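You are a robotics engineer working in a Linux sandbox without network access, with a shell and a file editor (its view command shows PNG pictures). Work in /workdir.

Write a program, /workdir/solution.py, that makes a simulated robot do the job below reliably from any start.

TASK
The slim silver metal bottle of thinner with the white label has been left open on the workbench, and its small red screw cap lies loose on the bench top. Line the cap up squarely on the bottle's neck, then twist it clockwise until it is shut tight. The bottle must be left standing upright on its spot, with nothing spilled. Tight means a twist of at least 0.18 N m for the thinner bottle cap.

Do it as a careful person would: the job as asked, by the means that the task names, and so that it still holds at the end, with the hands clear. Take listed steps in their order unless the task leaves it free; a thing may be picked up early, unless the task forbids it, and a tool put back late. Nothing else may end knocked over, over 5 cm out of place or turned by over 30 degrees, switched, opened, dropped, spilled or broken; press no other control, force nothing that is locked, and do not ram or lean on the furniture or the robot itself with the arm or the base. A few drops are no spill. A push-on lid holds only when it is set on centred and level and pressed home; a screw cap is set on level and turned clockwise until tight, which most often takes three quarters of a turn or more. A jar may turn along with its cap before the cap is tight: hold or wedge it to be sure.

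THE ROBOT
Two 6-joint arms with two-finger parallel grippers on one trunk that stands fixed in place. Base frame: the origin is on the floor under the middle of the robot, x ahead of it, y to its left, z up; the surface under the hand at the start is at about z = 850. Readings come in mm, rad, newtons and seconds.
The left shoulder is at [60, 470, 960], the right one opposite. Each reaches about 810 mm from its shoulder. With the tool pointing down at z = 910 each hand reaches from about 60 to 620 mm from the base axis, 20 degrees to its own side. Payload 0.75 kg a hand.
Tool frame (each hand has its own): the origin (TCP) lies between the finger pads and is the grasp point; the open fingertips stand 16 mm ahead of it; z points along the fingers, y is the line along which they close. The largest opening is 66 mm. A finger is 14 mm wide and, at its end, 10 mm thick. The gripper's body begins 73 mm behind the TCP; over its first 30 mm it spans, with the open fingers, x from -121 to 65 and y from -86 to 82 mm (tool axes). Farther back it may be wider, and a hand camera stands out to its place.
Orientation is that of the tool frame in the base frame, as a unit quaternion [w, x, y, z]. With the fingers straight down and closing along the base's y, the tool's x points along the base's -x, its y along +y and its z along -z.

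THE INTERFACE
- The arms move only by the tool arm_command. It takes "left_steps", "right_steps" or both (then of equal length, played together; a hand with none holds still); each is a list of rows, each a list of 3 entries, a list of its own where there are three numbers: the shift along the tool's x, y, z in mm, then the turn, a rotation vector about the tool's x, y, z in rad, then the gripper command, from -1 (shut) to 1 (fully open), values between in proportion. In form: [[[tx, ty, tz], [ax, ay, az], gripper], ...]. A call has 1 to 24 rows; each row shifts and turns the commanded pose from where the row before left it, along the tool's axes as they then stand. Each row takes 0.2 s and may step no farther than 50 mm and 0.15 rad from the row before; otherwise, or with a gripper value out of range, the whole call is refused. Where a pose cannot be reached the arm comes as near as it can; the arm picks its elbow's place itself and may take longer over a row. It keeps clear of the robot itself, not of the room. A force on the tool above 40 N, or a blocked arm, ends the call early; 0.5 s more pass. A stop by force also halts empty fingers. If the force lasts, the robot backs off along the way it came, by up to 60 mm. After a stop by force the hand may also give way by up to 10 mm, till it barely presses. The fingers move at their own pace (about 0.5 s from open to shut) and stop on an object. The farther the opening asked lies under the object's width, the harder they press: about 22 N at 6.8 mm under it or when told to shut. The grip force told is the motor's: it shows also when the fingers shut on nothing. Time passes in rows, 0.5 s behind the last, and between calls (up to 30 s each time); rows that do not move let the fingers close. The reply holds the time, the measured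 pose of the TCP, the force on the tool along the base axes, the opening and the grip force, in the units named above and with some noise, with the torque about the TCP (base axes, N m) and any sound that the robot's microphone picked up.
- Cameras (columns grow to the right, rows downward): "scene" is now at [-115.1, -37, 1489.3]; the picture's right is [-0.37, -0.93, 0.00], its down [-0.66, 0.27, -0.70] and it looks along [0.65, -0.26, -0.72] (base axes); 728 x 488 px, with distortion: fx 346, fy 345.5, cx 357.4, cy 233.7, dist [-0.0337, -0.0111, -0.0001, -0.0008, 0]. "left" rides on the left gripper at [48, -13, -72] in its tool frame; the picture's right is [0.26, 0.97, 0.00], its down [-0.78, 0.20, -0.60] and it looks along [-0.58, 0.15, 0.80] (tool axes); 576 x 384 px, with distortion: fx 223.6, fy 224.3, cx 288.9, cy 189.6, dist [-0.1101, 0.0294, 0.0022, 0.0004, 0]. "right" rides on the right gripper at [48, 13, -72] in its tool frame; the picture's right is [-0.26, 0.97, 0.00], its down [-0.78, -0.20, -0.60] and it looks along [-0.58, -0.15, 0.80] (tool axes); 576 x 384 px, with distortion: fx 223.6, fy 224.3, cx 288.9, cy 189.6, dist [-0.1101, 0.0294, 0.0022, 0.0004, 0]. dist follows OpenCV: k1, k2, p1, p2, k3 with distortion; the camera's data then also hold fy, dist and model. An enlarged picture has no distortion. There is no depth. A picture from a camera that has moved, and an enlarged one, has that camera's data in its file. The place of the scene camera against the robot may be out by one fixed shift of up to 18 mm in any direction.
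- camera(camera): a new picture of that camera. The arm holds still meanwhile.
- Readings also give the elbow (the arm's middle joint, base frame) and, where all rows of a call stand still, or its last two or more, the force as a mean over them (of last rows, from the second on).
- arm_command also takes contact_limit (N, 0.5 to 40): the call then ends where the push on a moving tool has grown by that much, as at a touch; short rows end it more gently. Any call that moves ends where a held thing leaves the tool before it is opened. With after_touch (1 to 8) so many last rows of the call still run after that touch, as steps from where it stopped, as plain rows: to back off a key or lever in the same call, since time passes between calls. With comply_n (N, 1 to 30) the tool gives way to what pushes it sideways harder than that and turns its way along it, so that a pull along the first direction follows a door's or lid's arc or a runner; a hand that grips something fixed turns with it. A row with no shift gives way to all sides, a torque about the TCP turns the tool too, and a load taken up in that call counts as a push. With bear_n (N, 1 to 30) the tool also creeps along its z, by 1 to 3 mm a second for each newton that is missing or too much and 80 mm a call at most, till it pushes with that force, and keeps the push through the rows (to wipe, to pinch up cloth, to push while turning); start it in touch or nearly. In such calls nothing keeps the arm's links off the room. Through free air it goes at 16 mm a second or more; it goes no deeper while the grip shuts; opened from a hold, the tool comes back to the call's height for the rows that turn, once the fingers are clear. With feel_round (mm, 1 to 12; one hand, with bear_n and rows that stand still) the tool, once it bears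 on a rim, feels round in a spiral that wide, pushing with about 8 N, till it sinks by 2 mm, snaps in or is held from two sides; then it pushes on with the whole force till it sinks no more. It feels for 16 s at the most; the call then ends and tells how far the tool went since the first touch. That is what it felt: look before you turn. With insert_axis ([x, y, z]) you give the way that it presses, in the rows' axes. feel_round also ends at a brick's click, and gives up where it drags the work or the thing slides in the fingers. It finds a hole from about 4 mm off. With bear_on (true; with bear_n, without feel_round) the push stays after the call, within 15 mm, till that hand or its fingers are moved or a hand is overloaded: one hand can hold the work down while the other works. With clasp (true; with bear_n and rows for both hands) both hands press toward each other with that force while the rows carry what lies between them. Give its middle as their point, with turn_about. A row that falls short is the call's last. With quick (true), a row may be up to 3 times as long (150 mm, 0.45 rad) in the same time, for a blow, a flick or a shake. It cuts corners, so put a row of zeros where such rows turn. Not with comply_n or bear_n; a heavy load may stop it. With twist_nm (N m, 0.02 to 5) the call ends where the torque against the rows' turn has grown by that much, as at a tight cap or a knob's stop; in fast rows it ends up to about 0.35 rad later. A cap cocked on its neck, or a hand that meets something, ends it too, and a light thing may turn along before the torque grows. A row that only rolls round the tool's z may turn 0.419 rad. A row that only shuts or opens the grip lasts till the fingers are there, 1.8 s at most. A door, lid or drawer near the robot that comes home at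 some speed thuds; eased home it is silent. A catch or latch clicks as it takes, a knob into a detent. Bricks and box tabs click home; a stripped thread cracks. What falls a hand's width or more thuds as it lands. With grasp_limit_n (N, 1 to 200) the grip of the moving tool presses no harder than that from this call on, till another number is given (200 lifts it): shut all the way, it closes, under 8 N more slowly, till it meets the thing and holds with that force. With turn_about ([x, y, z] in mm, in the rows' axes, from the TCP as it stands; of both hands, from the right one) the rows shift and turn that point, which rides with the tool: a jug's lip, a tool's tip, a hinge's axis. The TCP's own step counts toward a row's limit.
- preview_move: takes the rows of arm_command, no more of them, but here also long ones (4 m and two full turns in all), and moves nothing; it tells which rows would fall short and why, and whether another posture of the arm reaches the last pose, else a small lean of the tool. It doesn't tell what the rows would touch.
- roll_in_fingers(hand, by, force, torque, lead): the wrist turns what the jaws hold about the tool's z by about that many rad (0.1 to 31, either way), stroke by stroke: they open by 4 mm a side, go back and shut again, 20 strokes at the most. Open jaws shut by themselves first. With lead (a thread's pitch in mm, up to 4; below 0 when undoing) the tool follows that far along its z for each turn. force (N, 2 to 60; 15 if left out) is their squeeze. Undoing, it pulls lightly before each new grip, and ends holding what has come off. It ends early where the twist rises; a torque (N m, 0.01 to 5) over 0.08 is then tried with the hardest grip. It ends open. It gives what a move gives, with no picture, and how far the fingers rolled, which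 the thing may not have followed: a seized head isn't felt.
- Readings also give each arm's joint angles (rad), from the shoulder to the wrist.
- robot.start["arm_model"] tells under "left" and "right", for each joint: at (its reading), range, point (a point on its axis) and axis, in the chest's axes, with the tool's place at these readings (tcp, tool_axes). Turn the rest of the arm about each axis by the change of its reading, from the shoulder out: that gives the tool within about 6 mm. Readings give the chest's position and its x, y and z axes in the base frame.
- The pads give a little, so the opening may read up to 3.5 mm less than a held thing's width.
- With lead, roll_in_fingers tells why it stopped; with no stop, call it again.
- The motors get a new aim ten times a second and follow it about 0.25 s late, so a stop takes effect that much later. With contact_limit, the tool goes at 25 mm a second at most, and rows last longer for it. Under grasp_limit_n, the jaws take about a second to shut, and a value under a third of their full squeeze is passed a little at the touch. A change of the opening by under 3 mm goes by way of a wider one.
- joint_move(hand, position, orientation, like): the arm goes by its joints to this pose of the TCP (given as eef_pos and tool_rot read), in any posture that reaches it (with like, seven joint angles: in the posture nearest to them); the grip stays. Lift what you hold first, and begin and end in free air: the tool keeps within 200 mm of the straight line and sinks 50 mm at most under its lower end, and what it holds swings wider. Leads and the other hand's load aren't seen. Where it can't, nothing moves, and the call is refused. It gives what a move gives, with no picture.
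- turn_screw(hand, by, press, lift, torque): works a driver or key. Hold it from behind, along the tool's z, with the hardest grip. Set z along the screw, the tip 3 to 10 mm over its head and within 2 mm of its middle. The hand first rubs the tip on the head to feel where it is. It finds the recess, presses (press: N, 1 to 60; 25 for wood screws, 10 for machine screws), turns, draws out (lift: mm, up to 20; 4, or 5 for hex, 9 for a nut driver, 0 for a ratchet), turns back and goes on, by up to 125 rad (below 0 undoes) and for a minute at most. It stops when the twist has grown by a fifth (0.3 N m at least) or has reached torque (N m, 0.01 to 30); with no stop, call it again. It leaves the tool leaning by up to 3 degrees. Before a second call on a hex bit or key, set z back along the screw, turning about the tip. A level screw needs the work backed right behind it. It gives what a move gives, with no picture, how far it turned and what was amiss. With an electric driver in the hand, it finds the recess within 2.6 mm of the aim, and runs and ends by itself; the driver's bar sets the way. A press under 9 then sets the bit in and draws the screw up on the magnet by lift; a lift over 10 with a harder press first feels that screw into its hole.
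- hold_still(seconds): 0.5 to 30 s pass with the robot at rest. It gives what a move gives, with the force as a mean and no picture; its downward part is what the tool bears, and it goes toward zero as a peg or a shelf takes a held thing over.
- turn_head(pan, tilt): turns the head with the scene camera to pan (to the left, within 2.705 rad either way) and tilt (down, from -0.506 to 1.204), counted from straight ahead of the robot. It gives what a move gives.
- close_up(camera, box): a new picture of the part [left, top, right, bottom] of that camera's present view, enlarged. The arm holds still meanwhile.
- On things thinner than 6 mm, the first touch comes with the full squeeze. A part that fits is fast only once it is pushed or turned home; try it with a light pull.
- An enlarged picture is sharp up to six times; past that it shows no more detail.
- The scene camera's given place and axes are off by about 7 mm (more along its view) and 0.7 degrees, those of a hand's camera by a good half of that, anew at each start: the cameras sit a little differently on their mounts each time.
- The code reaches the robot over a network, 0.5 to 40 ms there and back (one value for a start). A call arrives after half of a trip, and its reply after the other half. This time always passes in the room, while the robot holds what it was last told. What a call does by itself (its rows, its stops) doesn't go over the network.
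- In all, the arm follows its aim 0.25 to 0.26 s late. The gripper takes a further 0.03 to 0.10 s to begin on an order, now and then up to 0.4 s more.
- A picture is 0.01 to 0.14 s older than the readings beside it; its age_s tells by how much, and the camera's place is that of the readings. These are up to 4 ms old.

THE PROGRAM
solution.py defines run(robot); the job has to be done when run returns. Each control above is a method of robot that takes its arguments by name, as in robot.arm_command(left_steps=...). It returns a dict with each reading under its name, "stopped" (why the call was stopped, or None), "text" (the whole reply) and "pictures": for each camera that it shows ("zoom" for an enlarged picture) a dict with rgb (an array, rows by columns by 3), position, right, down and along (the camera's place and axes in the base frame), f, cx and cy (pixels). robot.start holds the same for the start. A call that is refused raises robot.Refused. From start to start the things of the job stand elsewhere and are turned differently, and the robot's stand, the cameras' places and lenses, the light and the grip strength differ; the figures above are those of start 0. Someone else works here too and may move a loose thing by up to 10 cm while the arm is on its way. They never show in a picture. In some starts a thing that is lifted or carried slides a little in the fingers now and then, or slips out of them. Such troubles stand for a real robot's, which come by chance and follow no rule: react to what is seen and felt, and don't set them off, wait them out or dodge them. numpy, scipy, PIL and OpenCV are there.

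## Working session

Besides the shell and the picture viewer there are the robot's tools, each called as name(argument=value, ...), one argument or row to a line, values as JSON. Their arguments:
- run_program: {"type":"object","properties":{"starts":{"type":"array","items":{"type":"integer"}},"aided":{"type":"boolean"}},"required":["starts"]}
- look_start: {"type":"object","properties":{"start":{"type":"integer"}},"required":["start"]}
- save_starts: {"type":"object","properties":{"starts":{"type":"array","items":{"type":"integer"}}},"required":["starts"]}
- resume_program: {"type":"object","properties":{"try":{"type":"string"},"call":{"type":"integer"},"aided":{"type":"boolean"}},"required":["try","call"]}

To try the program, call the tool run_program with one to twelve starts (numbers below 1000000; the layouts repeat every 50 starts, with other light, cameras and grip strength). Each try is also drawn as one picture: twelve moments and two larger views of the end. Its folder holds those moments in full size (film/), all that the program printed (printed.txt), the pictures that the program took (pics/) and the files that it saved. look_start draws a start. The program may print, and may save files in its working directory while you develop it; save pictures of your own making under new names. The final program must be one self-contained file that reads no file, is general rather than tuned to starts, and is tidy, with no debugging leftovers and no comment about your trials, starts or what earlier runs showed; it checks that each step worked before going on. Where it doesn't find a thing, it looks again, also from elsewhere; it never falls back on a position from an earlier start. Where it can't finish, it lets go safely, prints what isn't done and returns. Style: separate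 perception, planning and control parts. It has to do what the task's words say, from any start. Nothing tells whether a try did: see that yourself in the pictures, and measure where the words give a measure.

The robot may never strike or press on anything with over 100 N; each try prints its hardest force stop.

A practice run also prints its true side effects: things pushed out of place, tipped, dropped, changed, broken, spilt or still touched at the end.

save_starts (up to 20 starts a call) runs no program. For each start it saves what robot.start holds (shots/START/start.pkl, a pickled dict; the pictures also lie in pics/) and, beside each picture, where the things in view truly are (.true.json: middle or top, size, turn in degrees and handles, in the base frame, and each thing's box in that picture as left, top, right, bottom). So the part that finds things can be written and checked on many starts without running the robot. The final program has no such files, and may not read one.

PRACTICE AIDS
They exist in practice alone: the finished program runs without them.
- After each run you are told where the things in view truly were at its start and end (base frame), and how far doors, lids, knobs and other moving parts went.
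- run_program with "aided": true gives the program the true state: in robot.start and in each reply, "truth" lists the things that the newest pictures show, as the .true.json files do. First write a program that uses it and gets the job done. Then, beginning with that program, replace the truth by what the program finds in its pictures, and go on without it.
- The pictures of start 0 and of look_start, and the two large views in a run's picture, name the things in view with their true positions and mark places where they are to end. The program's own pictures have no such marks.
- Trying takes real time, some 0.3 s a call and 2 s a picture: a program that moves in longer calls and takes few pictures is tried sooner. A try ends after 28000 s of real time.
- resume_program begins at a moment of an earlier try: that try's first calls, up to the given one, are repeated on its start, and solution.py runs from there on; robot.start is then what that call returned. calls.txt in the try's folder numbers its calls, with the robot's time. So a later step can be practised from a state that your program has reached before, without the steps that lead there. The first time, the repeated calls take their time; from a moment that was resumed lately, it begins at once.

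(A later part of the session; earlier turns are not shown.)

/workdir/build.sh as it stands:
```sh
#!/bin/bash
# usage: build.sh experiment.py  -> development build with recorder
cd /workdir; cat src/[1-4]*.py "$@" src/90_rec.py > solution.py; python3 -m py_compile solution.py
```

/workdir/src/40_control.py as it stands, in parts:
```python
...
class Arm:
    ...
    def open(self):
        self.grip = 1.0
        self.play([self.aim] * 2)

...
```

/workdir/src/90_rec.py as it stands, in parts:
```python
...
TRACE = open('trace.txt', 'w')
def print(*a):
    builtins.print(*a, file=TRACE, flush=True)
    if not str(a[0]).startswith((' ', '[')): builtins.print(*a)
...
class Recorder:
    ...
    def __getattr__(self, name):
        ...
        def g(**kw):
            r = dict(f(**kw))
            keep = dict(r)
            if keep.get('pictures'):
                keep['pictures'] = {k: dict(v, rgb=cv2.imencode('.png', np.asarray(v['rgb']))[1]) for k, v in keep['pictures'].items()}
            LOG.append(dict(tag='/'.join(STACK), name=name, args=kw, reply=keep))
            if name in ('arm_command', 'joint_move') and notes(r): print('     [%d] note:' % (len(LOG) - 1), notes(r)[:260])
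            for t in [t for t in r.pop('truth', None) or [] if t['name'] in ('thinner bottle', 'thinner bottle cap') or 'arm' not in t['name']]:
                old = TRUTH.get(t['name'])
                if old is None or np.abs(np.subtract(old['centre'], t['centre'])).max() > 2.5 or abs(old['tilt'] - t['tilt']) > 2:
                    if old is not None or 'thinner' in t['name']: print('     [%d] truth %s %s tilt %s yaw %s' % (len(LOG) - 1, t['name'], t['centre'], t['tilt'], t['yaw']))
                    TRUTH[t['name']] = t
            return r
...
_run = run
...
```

run_program(
  starts=[9,10,13,14,15,16,17,18,19,20,21,36],
  aided=true,
)

```text
start 9: the program crashed; ended at 16 s after 11 calls; force stops 0; side effects: none; picture: runs/020_start9/film.png
truly, at the start (base frame, mm): thinner bottle middle [370.0, -144.0, 920.0], turned 14.0 degrees; thinner bottle cap middle [400.0, 70.0, 856.0], turned -90.0 degrees; plywood wing rib middle [616.0, -349.0, 851.0], turned -82.0 degrees; blue servo middle [625.0, 215.0, 863.0], turned -55.0 degrees
truly, at the end (base frame, mm): thinner bottle middle [370.0, -144.0, 920.0], turned 14.0 degrees; thinner bottle cap middle [400.0, 70.0, 856.0], turned -90.0 degrees; plywood wing rib middle [616.0, -349.0, 851.0], turned -82.0 degrees; bench scale tare button middle [698.0, -379.0, 869.0], slid to -0.0 (shut 0.0, open 2.0)
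truly, parts that move: bench scale tare button slides from 0 (shut) to 2 (open) mm: -0 at the start, -0 to -0 on the way, -0 at the end
calls 12 sim 16 real 28 cpu 4
Traceback (most recent call last):
  File "solution.py", line 1281, in run
    _run(rec)
    ~~~~^^^^^
  File "solution.py", line 1194, in run
    job.do()
    ~~~~~~^^
  File "solution.py", line 1054, in do
    self.persist(step)
    ~~~~~~~~~~~~^^^^^^
  File "solution.py", line 1061, in persist
    return step()
  File "solution.py", line 1241, in g
    try: return f(self, *a, **k)
                ~^^^^^^^^^^^^^^^
  File "solution.py", line 1138, in close_bottle
    self.hold_bottle()
    ~~~~~~~~~~~~~~~~^^
  File "solution.py", line 1241, in g
    try: return f(self, *a, **k)
                ~^^^^^^^^^^^^^^^
  File "solution.py", line 1102, in hold_bottle
    if flat_distance(self.survey_bottle().p, bottle.p) > 15:
                     ~~~~~~~~~~~~~~~~~~^^
  File "solution.py", line 1095, in survey_bottle
    return self.survey("bottle", lambda view: find_bottle(view, self.holder.shape))
           ~~~~~~~~~~~^^^^^^^^^^^^^^^^^^^^^^^^^^^^^^^^^^^^^^^^^^^^^^^^^^^^^^^^^^^^^
  File "solution.py", line 1241, in g
    try: return f(self, *a, **k)
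                ~^^^^^^^^^^^^^^^
  File "solution.py", line 1088, in survey
    for view in self.views(self.BENCH_MIDDLE):
                ~~~~~~~~~~^^^^^^^^^^^^^^^^^^^
  File "solution.py", line 1079, in views
    self.rig.call("turn_head", pan=pan, tilt=tilt)
    ~~~~~~~~~~~~~^^^^^^^^^^^^^^^^^^^^^^^^^^^^^^^^^
  File "solution.py", line 636, in call
    reply = getattr(self.robot, name)(**arguments)
  File "solution.py", line 1230, in g
    if old is None or np.abs(np.subtract(old['centre'], t['centre'])).max() > 2.5 or abs(old['tilt'] - t['tilt']) > 2:
                                                                                         ~~~^^^^^^^^
KeyError: 'tilt'

start 10: the program crashed; ended at 16 s after 11 calls; force stops 0; side effects: none; picture: runs/020_start10/film.png
truly, at the start (base frame, mm): thinner bottle middle [444.0, -38.0, 920.0], turned 153.0 degrees; thinner bottle cap middle [400.0, 120.0, 856.0], turned -90.0 degrees; foam tailplane middle [637.0, -760.0, 854.0], turned -99.0 degrees; blue servo middle [625.0, 265.0, 863.0], turned -55.0 degrees
truly, at the end (base frame, mm): thinner bottle middle [444.0, -38.0, 920.0], turned 153.0 degrees; thinner bottle cap middle [400.0, 120.0, 856.0], turned -90.0 degrees; plywood wing rib middle [616.0, -299.0, 851.0], turned -82.0 degrees; bench scale tare button middle [698.0, -329.0, 869.0], slid to -0.0 (shut 0.0, open 2.0); spruce block middle [755.0, -70.0, 859.0], turned -90.0 degrees
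truly, parts that move: bench scale tare button slides from 0 (shut) to 2 (open) mm: -0 at the start, -0 to -0 on the way, -0 at the end
calls 12 sim 16 real 27 cpu 4
Traceback (most recent call last):
  File "solution.py", line 1281, in run
    _run(rec)
    ~~~~^^^^^
  File "solution.py", line 1194, in run
    job.do()
    ~~~~~~^^
  File "solution.py", line 1054, in do
    self.persist(step)
    ~~~~~~~~~~~~^^^^^^
  File "solution.py", line 1061, in persist
    return step()
  File "solution.py", line 1241, in g
    try: return f(self, *a, **k)
                ~^^^^^^^^^^^^^^^
  File "solution.py", line 1138, in close_bottle
    self.hold_bottle()
    ~~~~~~~~~~~~~~~~^^
  File "solution.py", line 1241, in g
    try: return f(self, *a, **k)
                ~^^^^^^^^^^^^^^^
  File "solution.py", line 1102, in hold_bottle
    if flat_distance(self.survey_bottle().p, bottle.p) > 15:
                     ~~~~~~~~~~~~~~~~~~^^
  File "solution.py", line 1095, in survey_bottle
    return self.survey("bottle", lambda view: find_bottle(view, self.holder.shape))
           ~~~~~~~~~~~^^^^^^^^^^^^^^^^^^^^^^^^^^^^^^^^^^^^^^^^^^^^^^^^^^^^^^^^^^^^^
  File "solution.py", line 1241, in g
    try: return f(self, *a, **k)
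                ~^^^^^^^^^^^^^^^
  File "solution.py", line 1088, in survey
    for view in self.views(self.BENCH_MIDDLE):
                ~~~~~~~~~~^^^^^^^^^^^^^^^^^^^
  File "solution.py", line 1079, in views
    self.rig.call("turn_head", pan=pan, tilt=tilt)
    ~~~~~~~~~~~~~^^^^^^^^^^^^^^^^^^^^^^^^^^^^^^^^^
  File "solution.py", line 636, in call
    reply = getattr(self.robot, name)(**arguments)
  File "solution.py", line 1230, in g
    if old is None or np.abs(np.subtract(old['centre'], t['centre'])).max() > 2.5 or abs(old['tilt'] - t['tilt']) > 2:
                                                                                         ~~~^^^^^^^^
KeyError: 'tilt'

start 13: the program crashed; ended at 47 s after 44 calls; force stops 0; side effects: thinner bottle is still touched; picture: runs/020_start13/film.png
truly, at the start (base frame, mm): thinner bottle middle [370.0, 19.0, 920.0], turned -138.0 degrees; thinner bottle cap middle [400.0, 120.0, 856.0], turned -90.0 degrees
truly, at the end (base frame, mm): thinner bottle middle [370.0, -41.0, 939.0], turned -142.0 degrees; thinner bottle cap middle [400.0, 120.0, 856.0], turned -90.0 degrees; plywood wing rib middle [615.0, -299.0, 851.0], turned -82.0 degrees; spruce block middle [755.0, -70.0, 859.0], turned -90.0 degrees; blue servo's arm middle [631.0, 256.0, 878.0], turned to -0.0 degrees (shut -90.0, open 90.0); blue servo middle [625.0, 265.0, 863.0], turned -55.0 degrees; plywood panel middle [755.0, 130.0, 856.0], turned -90.0 degrees; bench scale tare button middle [698.0, -329.0, 869.0], slid to -0.0 (shut 0.0, open 2.0)
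truly, parts that move: blue servo's arm turns from -90 (shut) to 90 (open) degrees: -0 at the start, -0 to -0 on the way, -0 at the end; bench scale tare button slides from 0 (shut) to 2 (open) mm: -0 at the start, -0 to -0 on the way, -0 at the end
calls 45 sim 47 real 101 cpu 15
Traceback (most recent call last):
  File "solution.py", line 1281, in run
    _run(rec)
    ~~~~^^^^^
  File "solution.py", line 1194, in run
    job.do()
    ~~~~~~^^
  File "solution.py", line 1054, in do
    self.persist(step)
    ~~~~~~~~~~~~^^^^^^
  File "solution.py", line 1061, in persist
    return step()
  File "solution.py", line 1241, in g
    try: return f(self, *a, **k)
                ~^^^^^^^^^^^^^^^
  File "solution.py", line 1142, in close_bottle
    self.set_cap_on()
    ~~~~~~~~~~~~~~~^^
  File "solution.py", line 1129, in set_cap_on
    self.fetch_cap()
    ~~~~~~~~~~~~~~^^
  File "solution.py", line 1241, in g
    try: return f(self, *a, **k)
                ~^^^^^^^^^^^^^^^
  File "solution.py", line 1117, in fetch_cap
    self.holder.carry(aside, 15.0)
    ~~~~~~~~~~~~~~~~~^^^^^^^^^^^^^
  File "solution.py", line 1241, in g
    try: return f(self, *a, **k)
                ~^^^^^^^^^^^^^^^
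  File "solution.py", line 854, in carry
    self.travel(standing, place)
    ~~~~~~~~~~~^^^^^^^^^^^^^^^^^
  File "solution.py", line 1241, in g
    try: return f(self, *a, **k)
                ~^^^^^^^^^^^^^^^
  File "solution.py", line 869, in travel
    self.see(expected, (3.0, 3.0, 10.0), 0.03, sunk)
    ~~~~~~~~^^^^^^^^^^^^^^^^^^^^^^^^^^^^^^^^^^^^^^^^
  File "solution.py", line 1241, in g
    try: return f(self, *a, **k)
                ~^^^^^^^^^^^^^^^
  File "solution.py", line 813, in see
    bottle = track(self.eye.look(), self.shape, Guess(pose, shift, turn), hints, least=0.42)
                   ~~~~~~~~~~~~~^^
  File "solution.py", line 783, in look
    return self._corrected(self.arm.rig.view(self.arm.side))
                           ~~~~~~~~~~~~~~~~~^^^^^^^^^^^^^^^
  File "solution.py", line 643, in view
    return View(self.call("camera", camera=camera)["pictures"][camera])
                ~~~~~~~~~^^^^^^^^^^^^^^^^^^^^^^^^^
  File "solution.py", line 636, in call
    reply = getattr(self.robot, name)(**arguments)
  File "solution.py", line 1230, in g
    if old is None or np.abs(np.subtract(old['centre'], t['centre'])).max() > 2.5 or abs(old['tilt'] - t['tilt']) > 2:
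                                                                                         ~~~^^^^^^^^
KeyError: 'tilt'

start 14: the program crashed; ended at 40 s after 38 calls; force stops 0; side effects: thinner bottle is still touched; picture: runs/020_start14/film.png
truly, at the start (base frame, mm): thinner bottle middle [348.0, -20.0, 920.0], turned 61.0 degrees; thinner bottle cap middle [350.0, 70.0, 856.0], turned -90.0 degrees; plywood wing rib middle [566.0, -349.0, 851.0], turned -82.0 degrees; blue servo middle [575.0, 215.0, 863.0], turned -55.0 degrees
truly, at the end (base frame, mm): thinner bottle middle [349.0, -59.0, 934.0], turned 59.0 degrees; thinner bottle cap middle [350.0, 70.0, 856.0], turned -90.0 degrees; blue servo's arm middle [581.0, 206.0, 878.0], turned to -0.0 degrees (shut -90.0, open 90.0); blue servo middle [575.0, 215.0, 863.0], turned -55.0 degrees; plywood wing rib middle [566.0, -349.0, 851.0], turned -82.0 degrees; spruce block middle [705.0, -120.0, 859.0], turned -90.0 degrees; plywood panel middle [705.0, 80.0, 856.0], turned -90.0 degrees; plywood wing rib middle [575.0, 388.0, 851.0], turned -102.0 degrees; bench scale tare button middle [648.0, -379.0, 869.0], slid to -0.0 (shut 0.0, open 2.0)
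truly, parts that move: blue servo's arm turns from -90 (shut) to 90 (open) degrees: -0 at the start, -0 to -0 on the way, -0 at the end; bench scale tare button slides from 0 (shut) to 2 (open) mm: -0 at the start, -0 to -0 on the way, -0 at the end
calls 39 sim 40 real 89 cpu 15
Traceback (most recent call last):
  File "solution.py", line 1281, in run
    _run(rec)
    ~~~~^^^^^
  File "solution.py", line 1194, in run
    job.do()
    ~~~~~~^^
  File "solution.py", line 1054, in do
    self.persist(step)
    ~~~~~~~~~~~~^^^^^^
  File "solution.py", line 1061, in persist
    return step()
  File "solution.py", line 1241, in g
    try: return f(self, *a, **k)
                ~^^^^^^^^^^^^^^^
  File "solution.py", line 1142, in close_bottle
    self.set_cap_on()
    ~~~~~~~~~~~~~~~^^
  File "solution.py", line 1129, in set_cap_on
    self.fetch_cap()
    ~~~~~~~~~~~~~~^^
  File "solution.py", line 1241, in g
    try: return f(self, *a, **k)
                ~^^^^^^^^^^^^^^^
  File "solution.py", line 1117, in fetch_cap
    self.holder.carry(aside, 15.0)
    ~~~~~~~~~~~~~~~~~^^^^^^^^^^^^^
  File "solution.py", line 1241, in g
    try: return f(self, *a, **k)
                ~^^^^^^^^^^^^^^^
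  File "solution.py", line 854, in carry
    self.travel(standing, place)
    ~~~~~~~~~~~^^^^^^^^^^^^^^^^^
  File "solution.py", line 1241, in g
    try: return f(self, *a, **k)
                ~^^^^^^^^^^^^^^^
  File "solution.py", line 869, in travel
    self.see(expected, (3.0, 3.0, 10.0), 0.03, sunk)
    ~~~~~~~~^^^^^^^^^^^^^^^^^^^^^^^^^^^^^^^^^^^^^^^^
  File "solution.py", line 1241, in g
    try: return f(self, *a, **k)
                ~^^^^^^^^^^^^^^^
  File "solution.py", line 813, in see
    bottle = track(self.eye.look(), self.shape, Guess(pose, shift, turn), hints, least=0.42)
                   ~~~~~~~~~~~~~^^
  File "solution.py", line 783, in look
    return self._corrected(self.arm.rig.view(self.arm.side))
                           ~~~~~~~~~~~~~~~~~^^^^^^^^^^^^^^^
  File "solution.py", line 643, in view
    return View(self.call("camera", camera=camera)["pictures"][camera])
                ~~~~~~~~~^^^^^^^^^^^^^^^^^^^^^^^^^
  File "solution.py", line 636, in call
    reply = getattr(self.robot, name)(**arguments)
  File "solution.py", line 1230, in g
    if old is None or np.abs(np.subtract(old['centre'], t['centre'])).max() > 2.5 or abs(old['tilt'] - t['tilt']) > 2:
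                                                                                         ~~~^^^^^^^^
KeyError: 'tilt'

start 15: the program crashed; ended at 15 s after 10 calls; force stops 0; side effects: none; picture: runs/020_start15/film.png
truly, at the start (base frame, mm): thinner bottle middle [358.0, -156.0, 920.0], turned -46.0 degrees; thinner bottle cap middle [350.0, 20.0, 856.0], turned -90.0 degrees; plywood wing rib middle [566.0, -399.0, 851.0], turned -82.0 degrees; blue servo middle [575.0, 165.0, 863.0], turned -55.0 degrees; bench scale tare button middle [648.0, -429.0, 869.0], slid to -0.0 (shut 0.0, open 2.0); spruce block middle [705.0, -170.0, 859.0], turned -90.0 degrees
truly, at the end (base frame, mm): thinner bottle middle [358.0, -156.0, 920.0], turned -46.0 degrees; thinner bottle cap middle [350.0, 20.0, 856.0], turned -90.0 degrees; plywood wing rib middle [566.0, -399.0, 851.0], turned -82.0 degrees; plywood wing rib middle [575.0, 338.0, 851.0], turned -102.0 degrees; bench scale tare button middle [648.0, -429.0, 869.0], slid to -0.0 (shut 0.0, open 2.0); blue servo's arm middle [581.0, 156.0, 878.0], turned to -0.0 degrees (shut -90.0, open 90.0); blue servo middle [575.0, 165.0, 863.0], turned -55.0 degrees
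truly, parts that move: bench scale tare button slides from 0 (shut) to 2 (open) mm: -0 at the start, -0 to -0 on the way, -0 at the end; blue servo's arm turns from -90 (shut) to 90 (open) degrees: -0 at the start, -0 to -0 on the way, -0 at the end
calls 11 sim 15 real 25 cpu 4
Traceback (most recent call last):
  File "solution.py", line 1281, in run
    _run(rec)
    ~~~~^^^^^
  File "solution.py", line 1194, in run
    job.do()
    ~~~~~~^^
  File "solution.py", line 1054, in do
    self.persist(step)
    ~~~~~~~~~~~~^^^^^^
  File "solution.py", line 1061, in persist
    return step()
  File "solution.py", line 1241, in g
    try: return f(self, *a, **k)
                ~^^^^^^^^^^^^^^^
  File "solution.py", line 1138, in close_bottle
    self.hold_bottle()
    ~~~~~~~~~~~~~~~~^^
  File "solution.py", line 1241, in g
    try: return f(self, *a, **k)
                ~^^^^^^^^^^^^^^^
  File "solution.py", line 1101, in hold_bottle
    self.holder.hover(bottle)
    ~~~~~~~~~~~~~~~~~^^^^^^^^
  File "solution.py", line 1241, in g
    try: return f(self, *a, **k)
                ~^^^^^^^^^^^^^^^
  File "solution.py", line 822, in hover
    self.arm.swing_to(bottle_grip(self.chain, bottle, standoff(self.chain, bottle), 120))
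    ~~~~~~~~~~~~~~~~~^^^^^^^^^^^^^^^^^^^^^^^^^^^^^^^^^^^^^^^^^^^^^^^^^^^^^^^^^^^^^^^^^^^^
  File "solution.py", line 753, in swing_to
    reply = self.rig.call("joint_move", hand=self.side, position=target.p.tolist(), orientation=[w, x, y, z],
  File "solution.py", line 636, in call
    reply = getattr(self.robot, name)(**arguments)
  File "solution.py", line 1230, in g
    if old is None or np.abs(np.subtract(old['centre'], t['centre'])).max() > 2.5 or abs(old['tilt'] - t['tilt']) > 2:
                                                                                         ~~~^^^^^^^^
KeyError: 'tilt'

start 16: the program crashed; ended at 16 s after 11 calls; force stops 0; side effects: none; picture: runs/020_start16/film.png
truly, at the start (base frame, mm): thinner bottle middle [477.0, -116.0, 920.0], turned -156.0 degrees; thinner bottle cap middle [350.0, 70.0, 856.0], turned -90.0 degrees; plywood wing rib middle [566.0, -349.0, 851.0], turned -82.0 degrees; blue servo middle [575.0, 215.0, 863.0], turned -55.0 degrees
truly, at the end (base frame, mm): thinner bottle middle [477.0, -116.0, 920.0], turned -156.0 degrees; plywood wing rib middle [566.0, -349.0, 851.0], turned -82.0 degrees; thinner bottle cap middle [350.0, 70.0, 856.0], turned -90.0 degrees; bench scale tare button middle [648.0, -379.0, 869.0], slid to -0.0 (shut 0.0, open 2.0); spruce block middle [705.0, -120.0, 859.0], turned -90.0 degrees; plywood wing rib middle [575.0, 388.0, 851.0], turned -102.0 degrees; blue servo's arm middle [581.0, 206.0, 878.0], turned to -0.0 degrees (shut -90.0, open 90.0); blue servo middle [575.0, 215.0, 863.0], turned -55.0 degrees; bench scale middle [740.0, -335.0, 859.0], turned -97.0 degrees
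truly, parts that move: blue servo's arm turns from -90 (shut) to 90 (open) degrees: -0 at the start, -0 to -0 on the way, -0 at the end; bench scale tare button slides from 0 (shut) to 2 (open) mm: -0 at the start, -0 to -0 on the way, -0 at the end
calls 12 sim 16 real 27 cpu 4
Traceback (most recent call last):
  File "solution.py", line 1281, in run
    _run(rec)
    ~~~~^^^^^
  File "solution.py", line 1194, in run
    job.do()
    ~~~~~~^^
  File "solution.py", line 1054, in do
    self.persist(step)
    ~~~~~~~~~~~~^^^^^^
  File "solution.py", line 1061, in persist
    return step()
  File "solution.py", line 1241, in g
    try: return f(self, *a, **k)
                ~^^^^^^^^^^^^^^^
  File "solution.py", line 1138, in close_bottle
    self.hold_bottle()
    ~~~~~~~~~~~~~~~~^^
  File "solution.py", line 1241, in g
    try: return f(self, *a, **k)
                ~^^^^^^^^^^^^^^^
  File "solution.py", line 1102, in hold_bottle
    if flat_distance(self.survey_bottle().p, bottle.p) > 15:
                     ~~~~~~~~~~~~~~~~~~^^
  File "solution.py", line 1095, in survey_bottle
    return self.survey("bottle", lambda view: find_bottle(view, self.holder.shape))
           ~~~~~~~~~~~^^^^^^^^^^^^^^^^^^^^^^^^^^^^^^^^^^^^^^^^^^^^^^^^^^^^^^^^^^^^^
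  File "solution.py", line 1241, in g
    try: return f(self, *a, **k)
                ~^^^^^^^^^^^^^^^
  File "solution.py", line 1088, in survey
    for view in self.views(self.BENCH_MIDDLE):
                ~~~~~~~~~~^^^^^^^^^^^^^^^^^^^
  File "solution.py", line 1079, in views
    self.rig.call("turn_head", pan=pan, tilt=tilt)
    ~~~~~~~~~~~~~^^^^^^^^^^^^^^^^^^^^^^^^^^^^^^^^^
  File "solution.py", line 636, in call
    reply = getattr(self.robot, name)(**arguments)
  File "solution.py", line 1230, in g
    if old is None or np.abs(np.subtract(old['centre'], t['centre'])).max() > 2.5 or abs(old['tilt'] - t['tilt']) > 2:
                                                                                         ~~~^^^^^^^^
KeyError: 'tilt'

start 17: the program crashed; ended at 16 s after 11 calls; force stops 0; side effects: none; picture: runs/020_start17/film.png
truly, at the start (base frame, mm): thinner bottle middle [450.0, -86.0, 920.0], turned -59.0 degrees; thinner bottle cap middle [350.0, 120.0, 856.0], turned -90.0 degrees; plywood wing rib middle [565.0, -299.0, 851.0], turned -82.0 degrees; blue servo middle [575.0, 265.0, 863.0], turned -55.0 degrees
truly, at the end (base frame, mm): thinner bottle middle [450.0, -86.0, 920.0], turned -59.0 degrees; plywood wing rib middle [565.0, -299.0, 851.0], turned -82.0 degrees; thinner bottle cap middle [350.0, 120.0, 856.0], turned -90.0 degrees; bench scale tare button middle [648.0, -329.0, 869.0], slid to -0.0 (shut 0.0, open 2.0); spruce block middle [705.0, -70.0, 859.0], turned -90.0 degrees; blue servo's arm middle [581.0, 256.0, 878.0], turned to -0.0 degrees (shut -90.0, open 90.0); blue servo middle [575.0, 265.0, 863.0], turned -55.0 degrees; plywood wing rib middle [576.0, 438.0, 851.0], turned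 -102.0 degrees; bench scale middle [740.0, -285.0, 859.0], turned -97.0 degrees
truly, parts that move: blue servo's arm turns from -90 (shut) to 90 (open) degrees: -0 at the start, -0 to -0 on the way, -0 at the end; bench scale tare button slides from 0 (shut) to 2 (open) mm: -0 at the start, -0 to -0 on the way, -0 at the end
calls 12 sim 16 real 31 cpu 4
Traceback (most recent call last):
  File "solution.py", line 1281, in run
    _run(rec)
    ~~~~^^^^^
  File "solution.py", line 1194, in run
    job.do()
    ~~~~~~^^
  File "solution.py", line 1054, in do
    self.persist(step)
    ~~~~~~~~~~~~^^^^^^
  File "solution.py", line 1061, in persist
    return step()
  File "solution.py", line 1241, in g
    try: return f(self, *a, **k)
                ~^^^^^^^^^^^^^^^
  File "solution.py", line 1138, in close_bottle
    self.hold_bottle()
    ~~~~~~~~~~~~~~~~^^
  File "solution.py", line 1241, in g
    try: return f(self, *a, **k)
                ~^^^^^^^^^^^^^^^
  File "solution.py", line 1102, in hold_bottle
    if flat_distance(self.survey_bottle().p, bottle.p) > 15:
                     ~~~~~~~~~~~~~~~~~~^^
  File "solution.py", line 1095, in survey_bottle
    return self.survey("bottle", lambda view: find_bottle(view, self.holder.shape))
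           ~~~~~~~~~~~^^^^^^^^^^^^^^^^^^^^^^^^^^^^^^^^^^^^^^^^^^^^^^^^^^^^^^^^^^^^^
  File "solution.py", line 1241, in g
    try: return f(self, *a, **k)
                ~^^^^^^^^^^^^^^^
  File "solution.py", line 1088, in survey
    for view in self.views(self.BENCH_MIDDLE):
                ~~~~~~~~~~^^^^^^^^^^^^^^^^^^^
  File "solution.py", line 1079, in views
    self.rig.call("turn_head", pan=pan, tilt=tilt)
    ~~~~~~~~~~~~~^^^^^^^^^^^^^^^^^^^^^^^^^^^^^^^^^
  File "solution.py", line 636, in call
    reply = getattr(self.robot, name)(**arguments)
  File "solution.py", line 1230, in g
    if old is None or np.abs(np.subtract(old['centre'], t['centre'])).max() > 2.5 or abs(old['tilt'] - t['tilt']) > 2:
                                                                                         ~~~^^^^^^^^
KeyError: 'tilt'

start 18: the program crashed; ended at 16 s after 11 calls; force stops 0; side effects: none; picture: runs/020_start18/film.png
truly, at the start (base frame, mm): thinner bottle middle [491.0, -21.0, 920.0], turned 114.0 degrees; thinner bottle cap middle [350.0, 70.0, 856.0], turned -90.0 degrees; plywood wing rib middle [566.0, -349.0, 851.0], turned -82.0 degrees; blue servo middle [575.0, 215.0, 863.0], turned -55.0 degrees
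truly, at the end (base frame, mm): thinner bottle middle [491.0, -21.0, 920.0], turned 114.0 degrees; thinner bottle cap middle [350.0, 70.0, 856.0], turned -90.0 degrees; plywood wing rib middle [566.0, -349.0, 851.0], turned -82.0 degrees; spruce block middle [705.0, -120.0, 859.0], turned -90.0 degrees; bench scale tare button middle [648.0, -379.0, 869.0], slid to -0.0 (shut 0.0, open 2.0); plywood panel middle [705.0, 80.0, 856.0], turned -90.0 degrees; blue servo's arm middle [581.0, 206.0, 878.0], turned to -0.0 degrees (shut -90.0, open 90.0); bench scale middle [740.0, -335.0, 859.0], turned -97.0 degrees; blue servo middle [575.0, 215.0, 863.0], turned -55.0 degrees; plywood wing rib middle [575.0, 388.0, 851.0], turned -102.0 degrees; sanding block middle [835.0, -160.0, 865.0], turned -101.0 degrees
truly, parts that move: blue servo's arm turns from -90 (shut) to 90 (open) degrees: -0 at the start, -0 to -0 on the way, -0 at the end; bench scale tare button slides from 0 (shut) to 2 (open) mm: -0 at the start, -0 to -0 on the way, -0 at the end
calls 12 sim 16 real 25 cpu 5
Traceback (most recent call last):
  File "solution.py", line 1281, in run
    _run(rec)
    ~~~~^^^^^
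  File "solution.py", line 1194, in run
    job.do()
    ~~~~~~^^
  File "solution.py", line 1054, in do
    self.persist(step)
    ~~~~~~~~~~~~^^^^^^
  File "solution.py", line 1061, in persist
    return step()
  File "solution.py", line 1241, in g
    try: return f(self, *a, **k)
                ~^^^^^^^^^^^^^^^
  File "solution.py", line 1138, in close_bottle
    self.hold_bottle()
    ~~~~~~~~~~~~~~~~^^
  File "solution.py", line 1241, in g
    try: return f(self, *a, **k)
                ~^^^^^^^^^^^^^^^
  File "solution.py", line 1102, in hold_bottle
    if flat_distance(self.survey_bottle().p, bottle.p) > 15:
                     ~~~~~~~~~~~~~~~~~~^^
  File "solution.py", line 1095, in survey_bottle
    return self.survey("bottle", lambda view: find_bottle(view, self.holder.shape))
           ~~~~~~~~~~~^^^^^^^^^^^^^^^^^^^^^^^^^^^^^^^^^^^^^^^^^^^^^^^^^^^^^^^^^^^^^
  File "solution.py", line 1241, in g
    try: return f(self, *a, **k)
                ~^^^^^^^^^^^^^^^
  File "solution.py", line 1088, in survey
    for view in self.views(self.BENCH_MIDDLE):
                ~~~~~~~~~~^^^^^^^^^^^^^^^^^^^
  File "solution.py", line 1079, in views
    self.rig.call("turn_head", pan=pan, tilt=tilt)
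    ~~~~~~~~~~~~~^^^^^^^^^^^^^^^^^^^^^^^^^^^^^^^^^
  File "solution.py", line 636, in call
    reply = getattr(self.robot, name)(**arguments)
  File "solution.py", line 1230, in g
    if old is None or np.abs(np.subtract(old['centre'], t['centre'])).max() > 2.5 or abs(old['tilt'] - t['tilt']) > 2:
                                                                                         ~~~^^^^^^^^
KeyError: 'tilt'

start 19: the program crashed; ended at 71 s after 72 calls; force stops 0; side effects: thinner bottle is still touched; thinner bottle/cap is still touched; picture: runs/020_start19/film.png
truly, at the start (base frame, mm): thinner bottle middle [300.0, -82.0, 920.0], turned 57.0 degrees; thinner bottle cap middle [350.0, 70.0, 856.0], turned -90.0 degrees; plywood wing rib middle [565.0, -349.0, 851.0], turned -82.0 degrees; blue servo middle [575.0, 215.0, 863.0], turned -55.0 degrees
truly, at the end (base frame, mm): thinner bottle middle [301.0, -83.0, 920.0], turned 57.0 degrees; thinner bottle cap middle [335.0, 269.0, 891.0], turned -71.0 degrees; blue servo middle [575.0, 215.0, 863.0], turned -55.0 degrees; plywood wing rib middle [575.0, 388.0, 851.0], turned -102.0 degrees; white flight pack middle [700.0, 274.0, 869.0], turned -104.0 degrees; plywood wing rib middle [565.0, -349.0, 851.0], turned -82.0 degrees; green flight pack middle [725.0, 362.0, 869.0], turned -94.0 degrees; spruce block middle [705.0, -120.0, 859.0], turned -90.0 degrees; plywood panel middle [705.0, 80.0, 856.0], turned -90.0 degrees; red flight pack middle [710.0, 450.0, 869.0], turned -81.0 degrees; top drawer middle [463.0, 625.0, 711.0], slid to 0.0 (shut 0.0, open 380.0); voltage checker middle [765.0, 359.0, 893.0], turned -94.0 degrees
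truly, parts that move: blue servo's arm turns from -90 (shut) to 90 (open) degrees: -0 at the start, -0 to -0 on the way, -0 at the end; top drawer slides from 0 (shut) to 380 (open) mm: 0 at the start, 0 to 0 on the way, 0 at the end
calls 73 sim 71 real 166 cpu 18
Traceback (most recent call last):
  File "solution.py", line 1281, in run
    _run(rec)
    ~~~~^^^^^
  File "solution.py", line 1194, in run
    job.do()
    ~~~~~~^^
  File "solution.py", line 1054, in do
    self.persist(step)
    ~~~~~~~~~~~~^^^^^^
  File "solution.py", line 1061, in persist
    return step()
  File "solution.py", line 1241, in g
    try: return f(self, *a, **k)
                ~^^^^^^^^^^^^^^^
  File "solution.py", line 1142, in close_bottle
    self.set_cap_on()
    ~~~~~~~~~~~~~~~^^
  File "solution.py", line 1130, in set_cap_on
    self.capper.wait_at(self.meeting + [0, 190, 0])
    ~~~~~~~~~~~~~~~~~~~^^^^^^^^^^^^^^^^^^^^^^^^^^^^
  File "solution.py", line 1241, in g
    try: return f(self, *a, **k)
                ~^^^^^^^^^^^^^^^
  File "solution.py", line 967, in wait_at
    self.see_held()
    ~~~~~~~~~~~~~^^
  File "solution.py", line 1241, in g
    try: return f(self, *a, **k)
                ~^^^^^^^^^^^^^^^
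  File "solution.py", line 952, in see_held
    view = view or self.eye.look_closely(guess.apply([0, 0, -8]), 35)
                   ~~~~~~~~~~~~~~~~~~~~~^^^^^^^^^^^^^^^^^^^^^^^^^^^^^
  File "solution.py", line 786, in look_closely
    box = self.look().box_around(point, radius)
          ~~~~~~~~~^^
  File "solution.py", line 783, in look
    return self._corrected(self.arm.rig.view(self.arm.side))
                           ~~~~~~~~~~~~~~~~~^^^^^^^^^^^^^^^
  File "solution.py", line 643, in view
    return View(self.call("camera", camera=camera)["pictures"][camera])
                ~~~~~~~~~^^^^^^^^^^^^^^^^^^^^^^^^^
  File "solution.py", line 636, in call
    reply = getattr(self.robot, name)(**arguments)
  File "solution.py", line 1230, in g
    if old is None or np.abs(np.subtract(old['centre'], t['centre'])).max() > 2.5 or abs(old['tilt'] - t['tilt']) > 2:
                                                                                         ~~~^^^^^^^^
KeyError: 'tilt'

start 20: the program crashed; ended at 21 s after 15 calls; force stops 0; side effects: none; picture: runs/020_start20/film.png
truly, at the start (base frame, mm): thinner bottle middle [410.0, -56.0, 920.0], turned 95.0 degrees; thinner bottle cap middle [350.0, 20.0, 856.0], turned -90.0 degrees; blue servo middle [575.0, 165.0, 863.0], turned -55.0 degrees; plywood wing rib middle [565.0, -399.0, 851.0], turned -82.0 degrees
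truly, at the end (base frame, mm): thinner bottle middle [410.0, -56.0, 920.0], turned 95.0 degrees; thinner bottle cap middle [350.0, 20.0, 856.0], turned -90.0 degrees; plywood wing rib middle [565.0, -399.0, 851.0], turned -82.0 degrees; blue servo's arm middle [581.0, 156.0, 878.0], turned to -0.0 degrees (shut -90.0, open 90.0); spruce block middle [705.0, -170.0, 859.0], turned -90.0 degrees; blue servo middle [575.0, 165.0, 863.0], turned -55.0 degrees; plywood panel middle [705.0, 30.0, 856.0], turned -90.0 degrees; plywood wing rib middle [575.0, 338.0, 851.0], turned -102.0 degrees; bench scale tare button middle [648.0, -429.0, 869.0], slid to -0.0 (shut 0.0, open 2.0)
truly, parts that move: blue servo's arm turns from -90 (shut) to 90 (open) degrees: -0 at the start, -0 to -0 on the way, -0 at the end; bench scale tare button slides from 0 (shut) to 2 (open) mm: -0 at the start, -0 to -0 on the way, -0 at the end
calls 16 sim 21 real 45 cpu 7
Traceback (most recent call last):
  File "solution.py", line 1281, in run
    _run(rec)
    ~~~~^^^^^
  File "solution.py", line 1194, in run
    job.do()
    ~~~~~~^^
  File "solution.py", line 1054, in do
    self.persist(step)
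    ~~~~~~~~~~~~^^^^^^
  File "solution.py", line 1061, in persist
    return step()
  File "solution.py", line 1241, in g
    try: return f(self, *a, **k)
                ~^^^^^^^^^^^^^^^
  File "solution.py", line 1138, in close_bottle
    self.hold_bottle()
    ~~~~~~~~~~~~~~~~^^
  File "solution.py", line 1241, in g
    try: return f(self, *a, **k)
                ~^^^^^^^^^^^^^^^
  File "solution.py", line 1104, in hold_bottle
    self.holder.take()
    ~~~~~~~~~~~~~~~~^^
  File "solution.py", line 1241, in g
    try: return f(self, *a, **k)
                ~^^^^^^^^^^^^^^^
  File "solution.py", line 828, in take
    self.arm.settle(bottle_grip(self.chain, self.bottle, standoff(self.chain, self.bottle), lift), 3.5)
    ~~~~~~~~~~~~~~~^^^^^^^^^^^^^^^^^^^^^^^^^^^^^^^^^^^^^^^^^^^^^^^^^^^^^^^^^^^^^^^^^^^^^^^^^^^^^^^^^^^^
  File "solution.py", line 1241, in g
    try: return f(self, *a, **k)
                ~^^^^^^^^^^^^^^^
  File "solution.py", line 727, in settle
    self.move(target, step)
    ~~~~~~~~~^^^^^^^^^^^^^^
  File "solution.py", line 715, in move
    self.follow([begin.toward(target, k / count) for k in range(1, count + 1)], learn)
    ~~~~~~~~~~~^^^^^^^^^^^^^^^^^^^^^^^^^^^^^^^^^^^^^^^^^^^^^^^^^^^^^^^^^^^^^^^^^^^^^^^
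  File "solution.py", line 704, in follow
    self.play(poses)
    ~~~~~~~~~^^^^^^^
  File "solution.py", line 690, in play
    reply = self.rig.call("arm_command", **{f"{self.side}_steps": rows})
  File "solution.py", line 636, in call
    reply = getattr(self.robot, name)(**arguments)
  File "solution.py", line 1230, in g
    if old is None or np.abs(np.subtract(old['centre'], t['centre'])).max() > 2.5 or abs(old['tilt'] - t['tilt']) > 2:
                                                                                         ~~~^^^^^^^^
KeyError: 'tilt'

start 21: the program crashed; ended at 16 s after 11 calls; force stops 0; side effects: none; picture: runs/020_start21/film.png
truly, at the start (base frame, mm): thinner bottle middle [492.0, -111.0, 920.0], turned -109.0 degrees; thinner bottle cap middle [350.0, 20.0, 856.0], turned -90.0 degrees; blue servo middle [575.0, 165.0, 863.0], turned -55.0 degrees; plywood wing rib middle [565.0, -399.0, 851.0], turned -82.0 degrees
truly, at the end (base frame, mm): thinner bottle middle [492.0, -111.0, 920.0], turned -109.0 degrees; thinner bottle cap middle [350.0, 20.0, 856.0], turned -90.0 degrees; plywood wing rib middle [565.0, -399.0, 851.0], turned -82.0 degrees; spruce block middle [705.0, -170.0, 859.0], turned -90.0 degrees; bench scale tare button middle [648.0, -429.0, 869.0], slid to -0.0 (shut 0.0, open 2.0); plywood panel middle [705.0, 30.0, 856.0], turned -90.0 degrees; bench scale middle [740.0, -385.0, 859.0], turned -97.0 degrees; blue servo's arm middle [581.0, 156.0, 878.0], turned to -0.0 degrees (shut -90.0, open 90.0); plywood wing rib middle [575.0, 338.0, 851.0], turned -102.0 degrees; blue servo middle [575.0, 165.0, 863.0], turned -55.0 degrees; sanding block middle [835.0, -210.0, 865.0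], turned -101.0 degrees
truly, parts that move: blue servo's arm turns from -90 (shut) to 90 (open) degrees: -0 at the start, -0 to -0 on the way, -0 at the end; bench scale tare button slides from 0 (shut) to 2 (open) mm: -0 at the start, -0 to -0 on the way, -0 at the end
calls 12 sim 16 real 28 cpu 5
Traceback (most recent call last):
  File "solution.py", line 1281, in run
    _run(rec)
    ~~~~^^^^^
  File "solution.py", line 1194, in run
    job.do()
    ~~~~~~^^
  File "solution.py", line 1054, in do
    self.persist(step)
    ~~~~~~~~~~~~^^^^^^
  File "solution.py", line 1061, in persist
    return step()
  File "solution.py", line 1241, in g
    try: return f(self, *a, **k)
                ~^^^^^^^^^^^^^^^
  File "solution.py", line 1138, in close_bottle
    self.hold_bottle()
    ~~~~~~~~~~~~~~~~^^
  File "solution.py", line 1241, in g
    try: return f(self, *a, **k)
                ~^^^^^^^^^^^^^^^
  File "solution.py", line 1102, in hold_bottle
    if flat_distance(self.survey_bottle().p, bottle.p) > 15:
                     ~~~~~~~~~~~~~~~~~~^^
  File "solution.py", line 1095, in survey_bottle
    return self.survey("bottle", lambda view: find_bottle(view, self.holder.shape))
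           ~~~~~~~~~~~^^^^^^^^^^^^^^^^^^^^^^^^^^^^^^^^^^^^^^^^^^^^^^^^^^^^^^^^^^^^^
  File "solution.py", line 1241, in g
    try: return f(self, *a, **k)
                ~^^^^^^^^^^^^^^^
  File "solution.py", line 1088, in survey
    for view in self.views(self.BENCH_MIDDLE):
                ~~~~~~~~~~^^^^^^^^^^^^^^^^^^^
  File "solution.py", line 1079, in views
    self.rig.call("turn_head", pan=pan, tilt=tilt)
    ~~~~~~~~~~~~~^^^^^^^^^^^^^^^^^^^^^^^^^^^^^^^^^
  File "solution.py", line 636, in call
    reply = getattr(self.robot, name)(**arguments)
  File "solution.py", line 1230, in g
    if old is None or np.abs(np.subtract(old['centre'], t['centre'])).max() > 2.5 or abs(old['tilt'] - t['tilt']) > 2:
                                                                                         ~~~^^^^^^^^
KeyError: 'tilt'

start 36: the program crashed; ended at 102 s after 98 calls; force stops 0; side effects: thinner bottle was pushed out of place; thinner bottle is still touched; thinner bottle/cap is still touched; picture: runs/020_start36/film.png
truly, at the start (base frame, mm): thinner bottle middle [286.0, -3.0, 920.0], turned 5.0 degrees; thinner bottle cap middle [350.0, 20.0, 856.0], turned -90.0 degrees; blue servo middle [575.0, 165.0, 863.0], turned -55.0 degrees
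truly, at the end (base frame, mm): thinner bottle middle [289.0, -161.0, 920.0], turned -5.0 degrees; thinner bottle cap middle [320.0, 266.0, 889.0], turned -71.0 degrees; plywood wing rib middle [575.0, 338.0, 851.0], turned -102.0 degrees; blue servo middle [575.0, 165.0, 863.0], turned -55.0 degrees; plywood wing rib middle [566.0, -399.0, 851.0], turned -82.0 degrees; white flight pack middle [700.0, 224.0, 869.0], turned -104.0 degrees; top drawer middle [463.0, 575.0, 711.0], slid to 0.0 (shut 0.0, open 380.0); green flight pack middle [725.0, 312.0, 869.0], turned -94.0 degrees; red flight pack middle [710.0, 400.0, 869.0], turned -81.0 degrees; spruce block middle [705.0, -170.0, 859.0], turned -90.0 degrees; voltage checker middle [765.0, 309.0, 893.0], turned -94.0 degrees
truly, parts that move: blue servo's arm turns from -90 (shut) to 90 (open) degrees: -0 at the start, -0 to -0 on the way, -0 at the end; top drawer slides from 0 (shut) to 380 (open) mm: 0 at the start, 0 to 0 on the way, 0 at the end
calls 99 sim 102 real 223 cpu 27
Traceback (most recent call last):
  File "solution.py", line 1281, in run
    _run(rec)
    ~~~~^^^^^
  File "solution.py", line 1194, in run
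    job.do()
    ~~~~~~^^
  File "solution.py", line 1054, in do
    self.persist(step)
    ~~~~~~~~~~~~^^^^^^
  File "solution.py", line 1061, in persist
    return step()
  File "solution.py", line 1241, in g
    try: return f(self, *a, **k)
                ~^^^^^^^^^^^^^^^
  File "solution.py", line 1142, in close_bottle
    self.set_cap_on()
    ~~~~~~~~~~~~~~~^^
  File "solution.py", line 1130, in set_cap_on
    self.capper.wait_at(self.meeting + [0, 190, 0])
    ~~~~~~~~~~~~~~~~~~~^^^^^^^^^^^^^^^^^^^^^^^^^^^^
  File "solution.py", line 1241, in g
    try: return f(self, *a, **k)
                ~^^^^^^^^^^^^^^^
  File "solution.py", line 967, in wait_at
    self.see_held()
    ~~~~~~~~~~~~~^^
  File "solution.py", line 1241, in g
    try: return f(self, *a, **k)
                ~^^^^^^^^^^^^^^^
  File "solution.py", line 952, in see_held
    view = view or self.eye.look_closely(guess.apply([0, 0, -8]), 35)
                   ~~~~~~~~~~~~~~~~~~~~~^^^^^^^^^^^^^^^^^^^^^^^^^^^^^
  File "solution.py", line 786, in look_closely
    box = self.look().box_around(point, radius)
          ~~~~~~~~~^^
  File "solution.py", line 783, in look
    return self._corrected(self.arm.rig.view(self.arm.side))
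                           ~~~~~~~~~~~~~~~~~^^^^^^^^^^^^^^^
  File "solution.py", line 643, in view
    return View(self.call("camera", camera=camera)["pictures"][camera])
                ~~~~~~~~~^^^^^^^^^^^^^^^^^^^^^^^^^
  File "solution.py", line 636, in call
    reply = getattr(self.robot, name)(**arguments)
  File "solution.py", line 1230, in g
    if old is None or np.abs(np.subtract(old['centre'], t['centre'])).max() > 2.5 or abs(old['tilt'] - t['tilt']) > 2:
                                                                                         ~~~^^^^^^^^
KeyError: 'tilt'
```

```bash
cd /workdir && python3 - <<'E'
s=open('src/90_rec.py').read()
s=s.replace("or 'arm' not in t['name']]","or ('tilt' in t and 'yaw' in t and 'centre' in t and 'rib' not in t['name'])]")
s=s.replace("""        _run(rec)
    finally:""","""        _run(rec)
    except Exception:
        print('CRASH', ' | '.join(l.strip() for l in traceback.format_exc().splitlines()[-6:]))
        builtins.print(traceback.format_exc(), file=TRACE, flush=True)
    finally:""")
open('src/90_rec.py','w').write(s)
E
./build.sh src/50_job.py; rm -rf runs/020_*/pics runs/020_*/log.pkl; df -h /workdir | tail -1
```

```text
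/dev/vda        252G  2.8G   79G   4% /
```

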